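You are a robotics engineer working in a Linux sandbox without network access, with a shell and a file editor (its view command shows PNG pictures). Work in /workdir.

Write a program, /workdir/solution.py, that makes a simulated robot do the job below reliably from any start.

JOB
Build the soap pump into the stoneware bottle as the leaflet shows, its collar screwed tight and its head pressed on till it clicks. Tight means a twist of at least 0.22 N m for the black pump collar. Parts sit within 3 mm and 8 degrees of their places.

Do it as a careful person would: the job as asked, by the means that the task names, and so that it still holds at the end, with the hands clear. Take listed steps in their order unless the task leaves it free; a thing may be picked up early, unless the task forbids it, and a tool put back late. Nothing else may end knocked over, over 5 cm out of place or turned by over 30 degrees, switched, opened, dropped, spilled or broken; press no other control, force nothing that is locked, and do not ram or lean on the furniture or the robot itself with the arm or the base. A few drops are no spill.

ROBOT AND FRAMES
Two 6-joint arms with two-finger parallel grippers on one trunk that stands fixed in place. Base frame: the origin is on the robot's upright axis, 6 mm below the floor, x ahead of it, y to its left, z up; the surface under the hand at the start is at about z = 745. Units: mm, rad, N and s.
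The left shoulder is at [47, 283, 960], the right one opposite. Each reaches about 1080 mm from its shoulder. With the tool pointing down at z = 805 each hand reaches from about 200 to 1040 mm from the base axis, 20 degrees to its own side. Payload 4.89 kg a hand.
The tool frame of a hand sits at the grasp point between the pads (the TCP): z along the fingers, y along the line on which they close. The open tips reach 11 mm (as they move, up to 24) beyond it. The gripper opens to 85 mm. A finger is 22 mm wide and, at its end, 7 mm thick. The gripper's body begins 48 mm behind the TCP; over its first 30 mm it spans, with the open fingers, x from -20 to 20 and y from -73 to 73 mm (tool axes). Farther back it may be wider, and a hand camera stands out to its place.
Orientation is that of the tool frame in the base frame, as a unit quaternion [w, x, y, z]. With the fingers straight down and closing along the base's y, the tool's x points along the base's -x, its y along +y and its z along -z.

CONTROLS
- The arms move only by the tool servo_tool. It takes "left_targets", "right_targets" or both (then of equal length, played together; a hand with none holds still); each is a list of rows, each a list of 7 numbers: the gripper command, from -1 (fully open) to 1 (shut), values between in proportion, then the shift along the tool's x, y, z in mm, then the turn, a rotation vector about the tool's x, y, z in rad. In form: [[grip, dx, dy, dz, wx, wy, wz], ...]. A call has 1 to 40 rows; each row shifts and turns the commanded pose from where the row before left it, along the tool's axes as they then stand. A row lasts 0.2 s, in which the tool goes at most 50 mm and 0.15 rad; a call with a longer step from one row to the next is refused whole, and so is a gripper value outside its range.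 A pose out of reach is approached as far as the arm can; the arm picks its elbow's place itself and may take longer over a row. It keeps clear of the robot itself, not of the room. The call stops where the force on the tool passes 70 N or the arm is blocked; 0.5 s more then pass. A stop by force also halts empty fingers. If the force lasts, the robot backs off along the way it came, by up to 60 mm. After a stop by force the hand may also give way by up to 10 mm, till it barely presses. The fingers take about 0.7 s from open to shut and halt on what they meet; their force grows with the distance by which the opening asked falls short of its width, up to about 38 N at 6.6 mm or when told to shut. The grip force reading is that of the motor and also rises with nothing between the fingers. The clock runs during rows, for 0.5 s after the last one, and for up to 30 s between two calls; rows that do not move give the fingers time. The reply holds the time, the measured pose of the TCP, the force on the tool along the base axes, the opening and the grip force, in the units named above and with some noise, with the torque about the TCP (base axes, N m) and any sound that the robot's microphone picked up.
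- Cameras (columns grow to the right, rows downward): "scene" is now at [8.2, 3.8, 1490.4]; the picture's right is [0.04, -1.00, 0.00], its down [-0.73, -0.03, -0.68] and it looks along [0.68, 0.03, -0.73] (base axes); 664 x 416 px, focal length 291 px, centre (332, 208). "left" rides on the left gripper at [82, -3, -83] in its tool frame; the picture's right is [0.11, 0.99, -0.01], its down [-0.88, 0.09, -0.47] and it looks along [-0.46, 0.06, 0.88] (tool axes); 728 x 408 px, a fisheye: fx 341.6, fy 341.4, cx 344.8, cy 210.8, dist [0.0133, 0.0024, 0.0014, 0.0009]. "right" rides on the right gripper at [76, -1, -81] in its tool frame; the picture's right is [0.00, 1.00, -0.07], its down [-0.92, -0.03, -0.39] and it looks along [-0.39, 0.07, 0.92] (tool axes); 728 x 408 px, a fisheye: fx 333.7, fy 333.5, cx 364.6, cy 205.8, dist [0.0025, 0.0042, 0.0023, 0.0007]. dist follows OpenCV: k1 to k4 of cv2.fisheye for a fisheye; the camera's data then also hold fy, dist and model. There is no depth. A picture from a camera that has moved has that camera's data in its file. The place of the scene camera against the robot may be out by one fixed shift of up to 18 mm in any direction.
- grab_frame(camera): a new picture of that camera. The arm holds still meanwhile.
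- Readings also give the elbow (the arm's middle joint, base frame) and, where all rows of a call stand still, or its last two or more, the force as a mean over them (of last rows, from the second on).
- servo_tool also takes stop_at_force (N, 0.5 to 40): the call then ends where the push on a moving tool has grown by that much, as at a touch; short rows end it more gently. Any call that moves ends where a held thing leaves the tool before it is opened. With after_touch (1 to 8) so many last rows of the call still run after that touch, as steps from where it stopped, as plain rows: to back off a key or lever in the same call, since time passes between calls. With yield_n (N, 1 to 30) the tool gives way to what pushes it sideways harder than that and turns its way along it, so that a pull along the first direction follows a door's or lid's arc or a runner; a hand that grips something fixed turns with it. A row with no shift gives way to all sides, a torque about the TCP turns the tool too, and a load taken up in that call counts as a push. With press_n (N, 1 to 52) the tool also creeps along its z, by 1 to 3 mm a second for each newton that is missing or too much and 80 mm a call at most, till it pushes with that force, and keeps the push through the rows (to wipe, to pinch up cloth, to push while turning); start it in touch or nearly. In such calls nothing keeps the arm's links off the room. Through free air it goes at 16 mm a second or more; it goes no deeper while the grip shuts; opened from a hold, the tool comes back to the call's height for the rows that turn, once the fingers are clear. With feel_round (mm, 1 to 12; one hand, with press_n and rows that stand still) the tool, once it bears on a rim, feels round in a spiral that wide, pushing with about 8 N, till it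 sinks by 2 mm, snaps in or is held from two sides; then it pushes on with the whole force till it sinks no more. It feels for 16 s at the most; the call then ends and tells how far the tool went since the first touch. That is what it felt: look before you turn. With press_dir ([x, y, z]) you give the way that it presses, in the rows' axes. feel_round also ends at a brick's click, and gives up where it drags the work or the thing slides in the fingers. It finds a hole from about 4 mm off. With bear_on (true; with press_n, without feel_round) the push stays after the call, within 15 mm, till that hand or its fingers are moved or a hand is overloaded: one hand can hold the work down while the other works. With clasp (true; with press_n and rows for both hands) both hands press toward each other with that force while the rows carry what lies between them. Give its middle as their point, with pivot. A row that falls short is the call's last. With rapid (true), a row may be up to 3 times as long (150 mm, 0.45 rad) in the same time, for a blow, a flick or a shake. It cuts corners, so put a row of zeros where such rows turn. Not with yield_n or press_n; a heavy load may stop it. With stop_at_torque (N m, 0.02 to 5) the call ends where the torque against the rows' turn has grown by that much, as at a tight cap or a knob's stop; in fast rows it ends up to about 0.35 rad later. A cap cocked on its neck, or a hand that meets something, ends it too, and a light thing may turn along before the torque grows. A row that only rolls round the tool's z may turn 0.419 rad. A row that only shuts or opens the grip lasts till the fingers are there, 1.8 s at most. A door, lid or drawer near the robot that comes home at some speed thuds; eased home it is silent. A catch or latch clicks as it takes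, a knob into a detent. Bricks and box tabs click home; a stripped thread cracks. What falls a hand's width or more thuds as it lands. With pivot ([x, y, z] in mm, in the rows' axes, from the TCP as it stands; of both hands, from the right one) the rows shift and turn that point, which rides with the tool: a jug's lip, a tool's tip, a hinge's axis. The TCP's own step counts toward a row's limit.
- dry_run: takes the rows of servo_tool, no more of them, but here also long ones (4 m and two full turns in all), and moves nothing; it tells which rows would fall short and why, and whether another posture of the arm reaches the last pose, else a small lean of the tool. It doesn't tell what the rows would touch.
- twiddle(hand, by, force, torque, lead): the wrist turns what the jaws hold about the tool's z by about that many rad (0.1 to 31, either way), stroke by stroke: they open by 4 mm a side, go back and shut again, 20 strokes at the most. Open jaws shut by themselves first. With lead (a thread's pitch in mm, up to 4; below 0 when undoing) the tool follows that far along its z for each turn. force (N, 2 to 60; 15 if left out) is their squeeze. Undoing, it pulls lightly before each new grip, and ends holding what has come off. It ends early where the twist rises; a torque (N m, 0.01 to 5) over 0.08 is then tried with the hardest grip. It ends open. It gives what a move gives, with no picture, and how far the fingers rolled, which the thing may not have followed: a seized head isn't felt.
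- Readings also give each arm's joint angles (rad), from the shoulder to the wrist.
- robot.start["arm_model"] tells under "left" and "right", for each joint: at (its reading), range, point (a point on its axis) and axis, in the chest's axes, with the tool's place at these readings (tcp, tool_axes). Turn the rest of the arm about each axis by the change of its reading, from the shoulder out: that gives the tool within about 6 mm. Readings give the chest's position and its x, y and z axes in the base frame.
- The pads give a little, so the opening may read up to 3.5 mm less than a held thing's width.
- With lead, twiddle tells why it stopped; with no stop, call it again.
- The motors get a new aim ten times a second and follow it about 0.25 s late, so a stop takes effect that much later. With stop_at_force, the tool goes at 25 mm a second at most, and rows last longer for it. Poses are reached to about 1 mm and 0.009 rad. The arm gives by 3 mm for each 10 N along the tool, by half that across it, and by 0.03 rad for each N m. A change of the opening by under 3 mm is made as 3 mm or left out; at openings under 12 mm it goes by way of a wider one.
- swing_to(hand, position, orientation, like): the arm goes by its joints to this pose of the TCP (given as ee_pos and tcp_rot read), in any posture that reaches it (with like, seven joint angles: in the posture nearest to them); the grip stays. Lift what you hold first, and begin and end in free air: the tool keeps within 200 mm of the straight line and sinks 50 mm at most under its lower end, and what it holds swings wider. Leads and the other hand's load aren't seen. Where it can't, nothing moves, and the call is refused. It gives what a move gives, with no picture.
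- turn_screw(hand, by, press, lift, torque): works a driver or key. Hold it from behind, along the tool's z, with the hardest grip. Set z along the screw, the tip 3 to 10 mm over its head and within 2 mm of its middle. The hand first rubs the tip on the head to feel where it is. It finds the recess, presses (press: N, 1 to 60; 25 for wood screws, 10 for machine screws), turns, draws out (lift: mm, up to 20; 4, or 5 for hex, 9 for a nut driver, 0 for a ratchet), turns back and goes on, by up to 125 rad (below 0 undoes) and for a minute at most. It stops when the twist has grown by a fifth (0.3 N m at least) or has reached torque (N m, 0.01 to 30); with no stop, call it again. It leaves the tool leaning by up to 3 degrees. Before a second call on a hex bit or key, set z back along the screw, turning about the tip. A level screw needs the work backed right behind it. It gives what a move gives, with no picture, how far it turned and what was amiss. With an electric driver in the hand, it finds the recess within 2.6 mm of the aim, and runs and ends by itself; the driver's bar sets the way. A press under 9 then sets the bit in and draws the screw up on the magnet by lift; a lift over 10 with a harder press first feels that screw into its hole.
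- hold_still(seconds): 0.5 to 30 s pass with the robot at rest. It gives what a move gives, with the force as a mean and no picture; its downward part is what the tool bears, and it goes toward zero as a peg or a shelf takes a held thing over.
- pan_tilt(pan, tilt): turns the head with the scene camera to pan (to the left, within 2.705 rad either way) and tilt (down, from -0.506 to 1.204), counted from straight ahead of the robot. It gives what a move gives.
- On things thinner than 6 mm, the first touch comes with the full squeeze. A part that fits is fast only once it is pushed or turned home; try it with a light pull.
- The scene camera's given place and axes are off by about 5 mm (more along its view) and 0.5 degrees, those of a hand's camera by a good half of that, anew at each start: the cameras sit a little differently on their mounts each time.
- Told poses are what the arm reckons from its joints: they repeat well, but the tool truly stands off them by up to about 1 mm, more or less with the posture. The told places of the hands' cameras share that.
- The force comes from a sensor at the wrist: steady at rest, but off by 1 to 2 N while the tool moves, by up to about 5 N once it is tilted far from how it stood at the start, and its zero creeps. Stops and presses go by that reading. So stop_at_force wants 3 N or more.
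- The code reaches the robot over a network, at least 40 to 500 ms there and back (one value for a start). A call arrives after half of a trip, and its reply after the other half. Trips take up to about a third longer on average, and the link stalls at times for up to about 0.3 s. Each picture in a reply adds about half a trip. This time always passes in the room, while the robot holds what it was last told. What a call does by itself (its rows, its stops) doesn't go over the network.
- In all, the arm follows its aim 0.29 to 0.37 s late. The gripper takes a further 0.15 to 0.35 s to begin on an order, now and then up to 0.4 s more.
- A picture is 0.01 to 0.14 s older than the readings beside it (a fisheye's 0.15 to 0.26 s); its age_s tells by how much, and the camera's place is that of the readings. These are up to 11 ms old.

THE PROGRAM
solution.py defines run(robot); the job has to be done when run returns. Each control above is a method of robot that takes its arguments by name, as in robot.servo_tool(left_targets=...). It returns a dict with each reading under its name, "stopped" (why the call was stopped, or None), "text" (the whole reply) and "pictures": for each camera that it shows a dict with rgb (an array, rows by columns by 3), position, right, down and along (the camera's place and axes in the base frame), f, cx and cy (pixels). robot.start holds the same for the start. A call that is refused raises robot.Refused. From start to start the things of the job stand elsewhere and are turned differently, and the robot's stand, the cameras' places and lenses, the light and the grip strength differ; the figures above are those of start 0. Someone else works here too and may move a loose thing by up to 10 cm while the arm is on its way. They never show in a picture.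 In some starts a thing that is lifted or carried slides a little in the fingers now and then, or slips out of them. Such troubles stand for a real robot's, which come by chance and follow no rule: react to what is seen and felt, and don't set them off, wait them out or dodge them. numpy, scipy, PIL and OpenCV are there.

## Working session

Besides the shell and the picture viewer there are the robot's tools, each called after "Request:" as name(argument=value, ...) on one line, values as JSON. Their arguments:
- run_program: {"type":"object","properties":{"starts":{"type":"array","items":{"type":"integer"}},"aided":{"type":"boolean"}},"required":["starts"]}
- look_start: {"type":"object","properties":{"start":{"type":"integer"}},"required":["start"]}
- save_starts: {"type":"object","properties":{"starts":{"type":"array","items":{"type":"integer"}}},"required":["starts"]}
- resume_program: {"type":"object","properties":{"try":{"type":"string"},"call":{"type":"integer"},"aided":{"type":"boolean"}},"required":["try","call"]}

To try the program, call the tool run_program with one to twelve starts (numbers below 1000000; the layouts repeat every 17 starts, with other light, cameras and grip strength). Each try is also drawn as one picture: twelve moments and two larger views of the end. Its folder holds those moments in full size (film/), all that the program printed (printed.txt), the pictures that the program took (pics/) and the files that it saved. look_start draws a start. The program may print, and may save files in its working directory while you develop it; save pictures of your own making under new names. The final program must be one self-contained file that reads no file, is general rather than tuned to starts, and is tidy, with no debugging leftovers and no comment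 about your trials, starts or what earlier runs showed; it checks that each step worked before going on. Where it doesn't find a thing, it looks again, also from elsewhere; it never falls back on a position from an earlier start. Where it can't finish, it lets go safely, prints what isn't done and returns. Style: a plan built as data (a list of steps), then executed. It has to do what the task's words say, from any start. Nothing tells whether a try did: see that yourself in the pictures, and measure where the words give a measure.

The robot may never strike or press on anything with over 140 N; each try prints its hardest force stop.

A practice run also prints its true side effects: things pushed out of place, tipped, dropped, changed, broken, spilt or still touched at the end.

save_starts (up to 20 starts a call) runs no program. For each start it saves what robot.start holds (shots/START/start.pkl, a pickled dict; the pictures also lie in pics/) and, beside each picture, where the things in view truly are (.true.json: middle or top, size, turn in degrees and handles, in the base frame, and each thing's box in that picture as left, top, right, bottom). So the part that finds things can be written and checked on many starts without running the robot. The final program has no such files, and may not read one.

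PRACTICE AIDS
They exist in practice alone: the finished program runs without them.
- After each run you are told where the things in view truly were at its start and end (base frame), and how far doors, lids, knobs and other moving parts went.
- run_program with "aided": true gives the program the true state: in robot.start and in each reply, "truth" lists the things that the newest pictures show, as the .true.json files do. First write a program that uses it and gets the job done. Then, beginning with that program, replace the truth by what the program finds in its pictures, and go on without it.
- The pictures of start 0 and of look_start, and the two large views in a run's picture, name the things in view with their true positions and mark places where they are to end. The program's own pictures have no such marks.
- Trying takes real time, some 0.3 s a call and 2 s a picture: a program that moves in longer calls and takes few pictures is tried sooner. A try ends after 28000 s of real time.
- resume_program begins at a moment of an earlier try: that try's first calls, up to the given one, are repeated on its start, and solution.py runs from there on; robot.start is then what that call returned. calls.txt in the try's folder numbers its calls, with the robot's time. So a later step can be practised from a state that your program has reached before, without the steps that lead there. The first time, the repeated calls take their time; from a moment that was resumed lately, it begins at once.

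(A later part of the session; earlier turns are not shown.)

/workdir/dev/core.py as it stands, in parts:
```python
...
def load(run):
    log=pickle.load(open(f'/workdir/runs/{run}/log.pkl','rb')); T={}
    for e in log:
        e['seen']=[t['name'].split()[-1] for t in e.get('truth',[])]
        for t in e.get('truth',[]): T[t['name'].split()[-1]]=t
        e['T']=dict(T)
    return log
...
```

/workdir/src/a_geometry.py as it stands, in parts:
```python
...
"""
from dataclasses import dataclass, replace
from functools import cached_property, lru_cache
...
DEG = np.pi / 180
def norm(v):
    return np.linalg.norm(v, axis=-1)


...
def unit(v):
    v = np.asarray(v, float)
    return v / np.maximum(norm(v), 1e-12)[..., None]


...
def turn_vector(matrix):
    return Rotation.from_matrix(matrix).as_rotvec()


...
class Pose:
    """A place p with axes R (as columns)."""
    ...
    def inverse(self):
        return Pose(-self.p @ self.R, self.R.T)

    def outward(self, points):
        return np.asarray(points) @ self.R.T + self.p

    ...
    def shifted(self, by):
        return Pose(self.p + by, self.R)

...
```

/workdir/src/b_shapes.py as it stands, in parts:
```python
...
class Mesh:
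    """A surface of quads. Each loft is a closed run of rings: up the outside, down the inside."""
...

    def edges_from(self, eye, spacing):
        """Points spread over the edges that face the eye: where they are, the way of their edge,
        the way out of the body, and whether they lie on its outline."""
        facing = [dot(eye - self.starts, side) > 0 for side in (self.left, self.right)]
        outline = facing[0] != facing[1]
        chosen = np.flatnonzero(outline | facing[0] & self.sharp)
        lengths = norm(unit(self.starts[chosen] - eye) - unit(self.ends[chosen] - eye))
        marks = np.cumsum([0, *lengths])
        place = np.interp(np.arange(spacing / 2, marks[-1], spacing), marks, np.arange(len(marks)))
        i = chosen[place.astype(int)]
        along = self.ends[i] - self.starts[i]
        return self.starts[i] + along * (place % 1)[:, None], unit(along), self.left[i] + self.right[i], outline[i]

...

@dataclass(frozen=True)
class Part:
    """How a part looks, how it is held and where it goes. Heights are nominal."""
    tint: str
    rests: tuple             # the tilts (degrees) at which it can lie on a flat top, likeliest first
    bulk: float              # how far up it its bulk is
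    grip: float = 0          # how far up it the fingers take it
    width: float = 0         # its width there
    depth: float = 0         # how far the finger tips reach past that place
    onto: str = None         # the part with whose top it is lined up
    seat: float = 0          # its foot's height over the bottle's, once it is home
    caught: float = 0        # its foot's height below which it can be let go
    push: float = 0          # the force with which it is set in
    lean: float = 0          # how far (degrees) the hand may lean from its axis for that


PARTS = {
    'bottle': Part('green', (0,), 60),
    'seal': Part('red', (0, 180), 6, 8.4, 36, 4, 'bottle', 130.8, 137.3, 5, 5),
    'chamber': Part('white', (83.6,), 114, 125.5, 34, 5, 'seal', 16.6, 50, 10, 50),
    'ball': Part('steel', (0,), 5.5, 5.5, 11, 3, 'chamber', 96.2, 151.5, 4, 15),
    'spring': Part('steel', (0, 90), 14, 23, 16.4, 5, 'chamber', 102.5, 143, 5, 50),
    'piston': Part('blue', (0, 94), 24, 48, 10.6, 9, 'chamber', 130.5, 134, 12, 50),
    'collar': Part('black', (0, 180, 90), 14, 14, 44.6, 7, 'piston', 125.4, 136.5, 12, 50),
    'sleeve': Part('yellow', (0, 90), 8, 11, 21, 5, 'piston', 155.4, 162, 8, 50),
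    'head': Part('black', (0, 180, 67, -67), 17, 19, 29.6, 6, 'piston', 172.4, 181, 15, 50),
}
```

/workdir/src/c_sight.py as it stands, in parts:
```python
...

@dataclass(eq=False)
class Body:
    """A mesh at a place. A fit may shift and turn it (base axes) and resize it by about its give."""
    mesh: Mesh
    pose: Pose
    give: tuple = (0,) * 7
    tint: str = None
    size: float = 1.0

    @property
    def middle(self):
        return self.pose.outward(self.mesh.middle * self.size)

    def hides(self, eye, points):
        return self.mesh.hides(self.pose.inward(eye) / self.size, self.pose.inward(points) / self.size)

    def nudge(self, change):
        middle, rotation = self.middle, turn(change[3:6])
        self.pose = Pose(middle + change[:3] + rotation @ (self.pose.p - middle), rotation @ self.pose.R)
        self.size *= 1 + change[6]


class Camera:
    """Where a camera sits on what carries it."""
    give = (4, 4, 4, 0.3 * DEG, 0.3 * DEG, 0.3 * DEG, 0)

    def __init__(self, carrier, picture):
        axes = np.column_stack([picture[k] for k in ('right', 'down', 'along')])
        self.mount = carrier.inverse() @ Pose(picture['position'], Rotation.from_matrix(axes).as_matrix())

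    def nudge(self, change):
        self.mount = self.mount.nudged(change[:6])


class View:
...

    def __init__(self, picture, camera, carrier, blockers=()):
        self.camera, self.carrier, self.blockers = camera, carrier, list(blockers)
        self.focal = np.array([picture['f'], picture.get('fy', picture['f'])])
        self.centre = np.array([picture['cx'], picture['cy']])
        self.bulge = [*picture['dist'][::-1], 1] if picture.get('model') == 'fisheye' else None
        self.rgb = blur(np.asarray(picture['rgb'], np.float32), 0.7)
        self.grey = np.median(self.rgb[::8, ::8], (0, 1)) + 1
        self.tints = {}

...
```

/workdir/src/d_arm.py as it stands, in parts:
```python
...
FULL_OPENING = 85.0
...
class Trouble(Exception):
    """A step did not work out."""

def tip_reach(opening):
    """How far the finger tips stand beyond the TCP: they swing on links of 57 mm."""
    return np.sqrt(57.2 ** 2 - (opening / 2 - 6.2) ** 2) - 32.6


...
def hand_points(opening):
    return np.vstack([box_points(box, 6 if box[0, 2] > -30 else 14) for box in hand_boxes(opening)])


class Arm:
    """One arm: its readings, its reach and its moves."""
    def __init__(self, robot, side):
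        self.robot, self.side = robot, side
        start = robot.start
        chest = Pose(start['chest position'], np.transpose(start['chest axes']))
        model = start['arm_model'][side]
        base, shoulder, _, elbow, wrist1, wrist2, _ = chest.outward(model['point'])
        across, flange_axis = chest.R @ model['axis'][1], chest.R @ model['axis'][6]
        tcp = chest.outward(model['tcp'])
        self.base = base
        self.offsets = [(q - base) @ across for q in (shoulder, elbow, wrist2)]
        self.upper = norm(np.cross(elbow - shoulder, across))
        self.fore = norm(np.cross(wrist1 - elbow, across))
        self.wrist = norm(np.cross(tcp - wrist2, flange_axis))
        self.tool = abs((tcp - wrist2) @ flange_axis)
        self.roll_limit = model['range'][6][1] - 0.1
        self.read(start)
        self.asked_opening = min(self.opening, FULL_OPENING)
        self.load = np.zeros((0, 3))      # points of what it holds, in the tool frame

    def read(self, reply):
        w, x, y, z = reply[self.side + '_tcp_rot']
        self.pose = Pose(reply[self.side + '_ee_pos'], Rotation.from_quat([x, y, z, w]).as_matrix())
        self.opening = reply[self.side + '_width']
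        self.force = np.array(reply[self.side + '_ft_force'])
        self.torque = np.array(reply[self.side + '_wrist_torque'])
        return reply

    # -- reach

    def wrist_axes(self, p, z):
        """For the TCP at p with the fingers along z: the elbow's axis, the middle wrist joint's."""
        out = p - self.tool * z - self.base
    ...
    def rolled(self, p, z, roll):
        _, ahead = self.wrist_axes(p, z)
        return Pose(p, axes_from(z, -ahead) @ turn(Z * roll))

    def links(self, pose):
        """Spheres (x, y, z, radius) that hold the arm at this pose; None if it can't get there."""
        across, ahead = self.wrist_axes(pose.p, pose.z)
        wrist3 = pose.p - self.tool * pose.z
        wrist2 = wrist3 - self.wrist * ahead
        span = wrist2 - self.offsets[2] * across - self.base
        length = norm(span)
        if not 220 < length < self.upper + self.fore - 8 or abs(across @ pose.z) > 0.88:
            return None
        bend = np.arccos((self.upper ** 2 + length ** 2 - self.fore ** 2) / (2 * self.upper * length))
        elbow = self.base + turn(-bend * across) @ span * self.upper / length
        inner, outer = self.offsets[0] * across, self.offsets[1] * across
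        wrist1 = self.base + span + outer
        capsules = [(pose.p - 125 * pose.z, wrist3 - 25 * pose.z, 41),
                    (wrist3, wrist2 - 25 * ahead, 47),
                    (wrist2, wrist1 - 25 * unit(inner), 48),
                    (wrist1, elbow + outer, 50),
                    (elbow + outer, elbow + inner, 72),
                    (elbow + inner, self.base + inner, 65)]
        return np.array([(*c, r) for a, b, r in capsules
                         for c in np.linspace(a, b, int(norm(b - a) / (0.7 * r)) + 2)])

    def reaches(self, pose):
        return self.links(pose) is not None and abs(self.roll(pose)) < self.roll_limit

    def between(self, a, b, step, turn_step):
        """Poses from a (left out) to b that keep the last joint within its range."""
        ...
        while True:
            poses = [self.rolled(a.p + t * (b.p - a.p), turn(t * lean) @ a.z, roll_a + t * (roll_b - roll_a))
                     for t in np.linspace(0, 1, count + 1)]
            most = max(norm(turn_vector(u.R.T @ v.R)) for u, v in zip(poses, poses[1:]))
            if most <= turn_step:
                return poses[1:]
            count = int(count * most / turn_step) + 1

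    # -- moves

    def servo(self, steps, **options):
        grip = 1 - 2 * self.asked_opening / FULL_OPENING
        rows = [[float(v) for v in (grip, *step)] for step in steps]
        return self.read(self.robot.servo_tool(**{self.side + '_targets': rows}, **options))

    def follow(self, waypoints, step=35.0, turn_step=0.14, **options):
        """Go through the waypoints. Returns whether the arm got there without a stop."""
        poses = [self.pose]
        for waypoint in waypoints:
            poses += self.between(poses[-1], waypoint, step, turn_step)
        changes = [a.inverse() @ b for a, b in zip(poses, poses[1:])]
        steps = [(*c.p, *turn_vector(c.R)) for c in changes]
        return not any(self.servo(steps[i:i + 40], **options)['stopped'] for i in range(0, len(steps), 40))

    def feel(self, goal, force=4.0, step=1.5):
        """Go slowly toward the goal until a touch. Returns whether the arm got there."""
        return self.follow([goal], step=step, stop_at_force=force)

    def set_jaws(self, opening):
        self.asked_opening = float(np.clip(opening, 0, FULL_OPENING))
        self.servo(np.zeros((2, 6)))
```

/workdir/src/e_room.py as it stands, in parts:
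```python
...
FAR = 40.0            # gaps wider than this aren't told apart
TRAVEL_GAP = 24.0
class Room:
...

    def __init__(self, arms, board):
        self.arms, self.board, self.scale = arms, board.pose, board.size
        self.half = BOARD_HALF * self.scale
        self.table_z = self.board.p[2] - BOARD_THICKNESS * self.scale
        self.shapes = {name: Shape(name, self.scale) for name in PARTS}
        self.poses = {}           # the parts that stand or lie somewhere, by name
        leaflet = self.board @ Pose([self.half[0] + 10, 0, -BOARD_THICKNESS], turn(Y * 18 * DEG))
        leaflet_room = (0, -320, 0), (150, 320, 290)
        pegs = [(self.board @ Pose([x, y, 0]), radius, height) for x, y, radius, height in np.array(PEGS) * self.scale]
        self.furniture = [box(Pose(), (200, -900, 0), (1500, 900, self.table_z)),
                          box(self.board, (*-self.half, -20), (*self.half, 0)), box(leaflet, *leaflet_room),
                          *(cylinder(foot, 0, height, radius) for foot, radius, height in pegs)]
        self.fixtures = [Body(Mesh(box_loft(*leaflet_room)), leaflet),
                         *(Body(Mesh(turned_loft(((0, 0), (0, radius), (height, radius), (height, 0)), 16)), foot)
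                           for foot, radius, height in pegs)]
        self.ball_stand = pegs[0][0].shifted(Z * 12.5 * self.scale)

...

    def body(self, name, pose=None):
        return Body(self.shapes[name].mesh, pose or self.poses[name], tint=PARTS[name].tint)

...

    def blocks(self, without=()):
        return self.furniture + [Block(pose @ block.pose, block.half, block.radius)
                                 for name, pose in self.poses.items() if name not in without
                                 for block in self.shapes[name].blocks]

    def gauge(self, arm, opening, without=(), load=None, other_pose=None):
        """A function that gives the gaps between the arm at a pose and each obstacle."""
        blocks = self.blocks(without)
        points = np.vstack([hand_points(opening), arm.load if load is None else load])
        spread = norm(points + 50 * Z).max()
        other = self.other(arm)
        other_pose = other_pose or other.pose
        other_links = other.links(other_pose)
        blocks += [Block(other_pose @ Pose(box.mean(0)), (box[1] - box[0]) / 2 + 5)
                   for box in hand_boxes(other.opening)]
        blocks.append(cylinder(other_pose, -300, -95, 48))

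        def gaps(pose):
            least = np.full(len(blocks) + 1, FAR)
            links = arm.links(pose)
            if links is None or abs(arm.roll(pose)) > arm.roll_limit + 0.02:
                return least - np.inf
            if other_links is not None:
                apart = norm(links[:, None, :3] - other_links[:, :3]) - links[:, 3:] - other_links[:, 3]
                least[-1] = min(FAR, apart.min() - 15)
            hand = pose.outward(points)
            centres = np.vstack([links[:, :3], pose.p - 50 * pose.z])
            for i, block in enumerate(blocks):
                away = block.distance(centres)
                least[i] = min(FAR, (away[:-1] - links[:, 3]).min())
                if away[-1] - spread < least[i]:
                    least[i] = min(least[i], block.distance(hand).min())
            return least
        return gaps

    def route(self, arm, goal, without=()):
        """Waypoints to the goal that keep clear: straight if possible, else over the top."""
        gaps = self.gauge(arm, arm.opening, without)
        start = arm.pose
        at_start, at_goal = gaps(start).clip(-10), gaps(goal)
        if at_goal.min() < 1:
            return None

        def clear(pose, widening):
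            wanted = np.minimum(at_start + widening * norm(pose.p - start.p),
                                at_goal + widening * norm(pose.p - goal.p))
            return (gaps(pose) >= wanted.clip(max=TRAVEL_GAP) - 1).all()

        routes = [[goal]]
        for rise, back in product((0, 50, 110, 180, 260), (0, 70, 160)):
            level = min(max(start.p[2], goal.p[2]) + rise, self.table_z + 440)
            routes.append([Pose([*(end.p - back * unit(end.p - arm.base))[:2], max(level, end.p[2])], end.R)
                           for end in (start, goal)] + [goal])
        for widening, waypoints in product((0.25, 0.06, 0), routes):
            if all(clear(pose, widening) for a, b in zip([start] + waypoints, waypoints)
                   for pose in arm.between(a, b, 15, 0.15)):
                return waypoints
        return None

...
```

```bash
cd /workdir && python - <<'E'
import re
def sub(f,a,b,n=1):
    s=open(f).read(); assert s.count(a)>=1,(f,a); open(f,'w').write(s.replace(a,b) if n==0 else s.replace(a,b,n))

# ---- sight
f='src/c_sight.py'
sub(f,'''class Camera:
    """Where a camera sits on what carries it."""
    give = (4, 4, 4, 0.3 * DEG, 0.3 * DEG, 0.3 * DEG, 0)

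    def __init__(self, carrier, picture):
        axes = np.column_stack([picture[k] for k in ('right', 'down', 'along')])
        self.mount = carrier.inverse() @ Pose(picture['position'], Rotation.from_matrix(axes).as_matrix())
''','''def told_pose(picture):
    axes = np.column_stack([picture[k] for k in ('right', 'down', 'along')])
    return Pose(picture['position'], Rotation.from_matrix(axes).as_matrix())


class Camera:
    """Where a camera sits on what carries it: as the robot tells it, and as it is found to."""
    give = (4, 4, 4, 0.3 * DEG, 0.3 * DEG, 0.3 * DEG, 0)

    def __init__(self, carrier, picture):
        self.told_mount = self.mount = carrier.inverse() @ told_pose(picture)
''')
sub(f,'''    def __init__(self, picture, camera, carrier, blockers=()):
        self.camera, self.carrier, self.blockers = camera, carrier, list(blockers)
''','''    def __init__(self, picture, camera, blockers=()):
        self.camera, self.blockers = camera, list(blockers)
        self.carrier = told_pose(picture) @ camera.told_mount.inverse()
''')

# ---- shapes
f='src/b_shapes.py'
s=open(f).read()
i=s.index('@dataclass(frozen=True)\nclass Part')
s=s[:i]+'''@dataclass(frozen=True)
class Part:
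    """How a part looks, how it is held and where it goes. Lengths are nominal, angles in degrees."""
    tint: str
    rests: tuple                # the tilts at which it can lie on a flat top, the handiest first
    bulk: float                 # how far up it its bulk is
    grip: float = 0             # how far up it the fingers take it
    width: float = 0            # its width there
    depth: float = 0            # how far the finger tips reach past that place
    onto: str = None            # the part with whose top it is lined up
    seat: float = 0             # its foot's height over the bottle's, once it is home
    let_go: tuple = ()          # the least and the most of that height at which it is let go
    push: float = 0             # the force with which it is set in
    lean: float = 45            # how far the hand may lean from its axis for that
    entries: tuple = (0,)       # how far up it are the places that have to find the opening
    soft: bool = False          # it squashes in the grip
    faced: bool = False         # it has a front, which has to face the right way
    sunk: bool = False          # it ends out of sight inside the chamber


PARTS = {
    'bottle': Part('green', (0,), bulk=60, grip=60, width=57.6, faced=True),
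    'seal': Part('red', (0, 180), bulk=6, grip=8.4, width=36, depth=4,
                 onto='bottle', seat=130.8, let_go=(133, 138.3), push=5, lean=0, soft=True),
    'chamber': Part('white', (83.6,), bulk=114, grip=125.5, width=33.6, depth=5,
                    onto='seal', seat=16.6, let_go=(30, 48), push=15, lean=90, entries=(0, 72)),
    'ball': Part('steel', (0,), bulk=5.5, grip=5.5, width=11, depth=2.7,
                 onto='chamber', seat=96.2, let_go=(147, 151.5), push=4, lean=10, sunk=True),
    'spring': Part('steel', (0, 90), bulk=14, grip=22, width=16.4, depth=5,
                   onto='chamber', seat=102.5, let_go=(137, 145), push=6, sunk=True),
    'piston': Part('blue', (0, 94), bulk=24, grip=48, width=10.7, depth=9,
                   onto='chamber', seat=130.5, let_go=(129, 146), push=12),
    'collar': Part('black', (0, 90, 180), bulk=14, grip=14, width=44.6, depth=7,
                   onto='piston', seat=125.4, let_go=(130, 137), push=10),
    'sleeve': Part('yellow', (0, 90), bulk=8, grip=11, width=21, depth=5,
                   onto='piston', seat=155.4, let_go=(154, 170), push=8),
    'head': Part('black', (0, 67, -67, 180), bulk=17, grip=19, width=29.8, depth=6,
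                 onto='piston', seat=172.4, let_go=(172, 185), push=18, faced=True),
}

'''
s=s.replace('''    def edges_from(self''','''    def squashed(self, share):
        return Mesh(*(loft * (1, share, 1) for loft in self.lofts))

    def edges_from(self''')
open(f,'w').write(s)

# ---- arm
f='src/d_arm.py'
sub(f,'''def tip_reach''','''class Slip(Trouble):
    """A part has left the fingers."""


@dataclass
class Load:
    """A part in a hand: its pose in the tool frame, and its look there."""
    name: str
    pose: Pose
    mesh: Mesh


def tip_reach''')
sub(f,'''        self.read(start)
        self.asked_opening = min(self.opening, FULL_OPENING)
        self.load = np.zeros((0, 3))      # points of what it holds, in the tool frame
''','''        self.sign = np.sign(base[1])
        self.parking = self.rolled(np.array([520, 330 * self.sign - 70, 1080]), -Z, 0)
        self.load, self.clicked = None, False
        self.read(start)
        self.asked_opening = min(self.opening, FULL_OPENING)
        self.camera = Camera(self.pose, start['pictures'][side])
''')
sub(f,'''_wrist_torque'])
        return reply
''','''_wrist_torque'])
        self.clicked |= bool(re.search(r'heard:.*(snap|click)', reply['text']))
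        if self.load and self.opening < 4:
            name, self.load = self.load.name, None
            raise Slip(f'the {name} has left the fingers')
        return reply
''')
s=open(f).read()
i=s.index('    # -- moves')
s=s[:i]+'''    # -- moves

    def rest(self):
        self.read(self.robot.hold_still(seconds=0.5))

    def servo(self, steps, **options):
        """Play rows of shifts and turns. Returns whether they ran without a stop."""
        grip = 1 - 2 * self.asked_opening / FULL_OPENING
        rows = [[float(v) for v in (grip, *step)] for step in steps]
        stopped = self.read(self.robot.servo_tool(**{self.side + '_targets': rows}, **options))['stopped']
        if stopped and self.load:
            self.rest()
        return not stopped

    def follow(self, waypoints, step=35.0, turn_step=0.14, **options):
        """Go through the waypoints. Returns whether the arm got there without a stop."""
        poses = [self.pose]
        for waypoint in waypoints:
            poses += self.between(poses[-1], waypoint, step, turn_step)
        changes = [a.inverse() @ b for a, b in zip(poses, poses[1:])]
        steps = [(*c.p, *turn_vector(c.R)) for c in changes]
        return all(self.servo(steps[i:i + 40], **options) for i in range(0, len(steps), 40))

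    def feel(self, goal, force=5.0, step=1.5):
        """Go slowly toward the goal until a touch. Returns whether the arm got there."""
        return self.follow([goal], step=step, turn_step=0.05, stop_at_force=force)

    def back_off(self, way, distance):
        """Go this far along a way, or as far as the arm reaches."""
        goals = (self.pose.shifted(way * d) for d in np.arange(distance, 0, -5.0))
        return self.follow([next(filter(self.reaches, goals), self.pose)], step=8)

    def set_jaws(self, opening):
        self.asked_opening = float(np.clip(opening, 0, FULL_OPENING))
        if abs(self.opening - self.asked_opening) > 1:
            self.servo(np.zeros((3, 6)))

'''
s=s.replace("span = wrist2","stretch = wrist2").replace("norm(span)","norm(stretch)").replace("@ span *","@ stretch *").replace("+ span + outer","+ stretch + outer")
open(f,'w').write(s)
sub('src/a_geometry.py','from dataclasses','import re\nfrom dataclasses')

# ---- room
f='src/e_room.py'
sub(f,'''    def __init__(self, arms, board):
        self.arms, self.board, self.scale = arms, board.pose, board.size
''','''    def __init__(self, robot):
        self.robot = robot
        self.arms = [Arm(robot, side) for side in ('left', 'right')]
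        self.poses = {}           # the parts that stand or lie somewhere, by name
        self.built = []           # those of them that sit in or on the bottle

    def furnish(self, board):
        """Lay out the fixed things by the board's place and size."""
        self.board, self.scale = board.pose, board.size
''')
sub(f,'''        self.poses = {}           # the parts that stand or lie somewhere, by name
        leaflet =''','''        leaflet =''')
s=open(f).read()
i=s.index('    def body(self, name'); j=s.index('    def blocks(self')
s=s[:i]+'''    def over_bottle(self, height):
        """The pose at this nominal height on the bottle's axis."""
        return self.poses['bottle'].shifted(Z * height * self.scale)

    def height_of(self, pose):
        """The nominal height of a pose over the bottle's foot."""
        return (pose.p[2] - self.poses['bottle'].p[2]) / self.scale

    def top(self, name):
        return self.poses[name].outward(Z * self.shapes[name].height)

    def body(self, name, pose=None, give=NO_GIVE):
        return Body(self.shapes[name].mesh, pose or self.poses[name], give, PARTS[name].tint)

    def held_body(self, arm, give=NO_GIVE):
        return Body(arm.load.mesh, arm.pose @ arm.load.pose, give, PARTS[arm.load.name].tint)

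    def bodies(self, without=()):
        return (self.fixtures + [self.body(name) for name in self.poses if name not in without]
                + [self.held_body(arm) for arm in self.arms if arm.load and arm.load.name not in without])

'''+s[j:]
s=s.replace('''    def gauge(self, arm, opening, without=(), load=None, other_pose=None):''','''    def gauge(self, arm, opening, without=(), other_pose=None):''')
s=s.replace('''        points = np.vstack([hand_points(opening), arm.load if load is None else load])
''','''        points = hand_points(opening)
        if arm.load and arm.load.name not in without:
            points = np.vstack([points, arm.load.pose.outward(self.shapes[arm.load.name].points)])
''')
i=s.index('    def route(')
s=s[:i]+'''    def route(self, arm, goal):
        """Waypoints that lead up, across and down to the goal and keep clear; None if there are none."""
        gaps = self.gauge(arm, arm.opening)
        start = arm.pose
        at_start, at_goal = gaps(start), gaps(goal)
        if at_goal.min() < 1:
            return None

        def clear(pose, widening):
            wanted = np.minimum(at_start.clip(-FAR) + widening * norm(pose.p - start.p),
                                at_goal + widening * norm(pose.p - goal.p))
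            return (gaps(pose) >= wanted.clip(max=TRAVEL_GAP) - 1).all()

        for widening, rise, back in product((0.25, 0.06, 0), (0, 50, 110, 180, 260), (0, 70, 160)):
            level = min(max(start.p[2], goal.p[2]) + rise, self.table_z + 440)
            waypoints = [Pose([*(end.p - back * unit(end.p - arm.base))[:2], max(level, end.p[2])], end.R)
                         for end in (start, goal)] + [goal]
            if all(clear(pose, widening) for a, b in zip([start] + waypoints, waypoints)
                   for pose in arm.between(a, b, 15, 0.15)):
                return waypoints
        return None

    def travel(self, arm, goal):
        waypoints = self.route(arm, goal)
        if waypoints is None:
            raise Trouble(f'the {arm.side} arm finds no free way')
        if not arm.follow(waypoints, step=25 if arm.load else 40) or norm(arm.pose.p - goal.p) > 8:
            raise Trouble(f'the {arm.side} arm was stopped on its way')

    def travel_to_any(self, arm, goals):
        """Go to the first of these poses that is free. Returns whether there was one."""
        gaps = self.gauge(arm, arm.opening)
        goal = next((goal for goal in goals if gaps(goal).min() > 14 and self.route(arm, goal)), None)
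        if goal:
            self.travel(arm, goal)
        return bool(goal)

    def park(self, arm):
        if norm(arm.pose.p - arm.parking.p) > 10:
            self.travel(arm, arm.parking)

'''
open(f,'w').write(s)

f='src/c_sight.py'
sub(f,'''@dataclass(eq=False)
class Body''','''NO_GIVE = (0,) * 7
FLAT_GIVE = (2, 2, 0.02, 0, 0, 0.2, 0)
FREE_GIVE = (2, 2, 2, 0.2, 0.2, 0.2, 0)


@dataclass(eq=False)
class Body''')
sub(f,"give: tuple = (0,) * 7","give: tuple = NO_GIVE")
E
```

```text
(no output)
```

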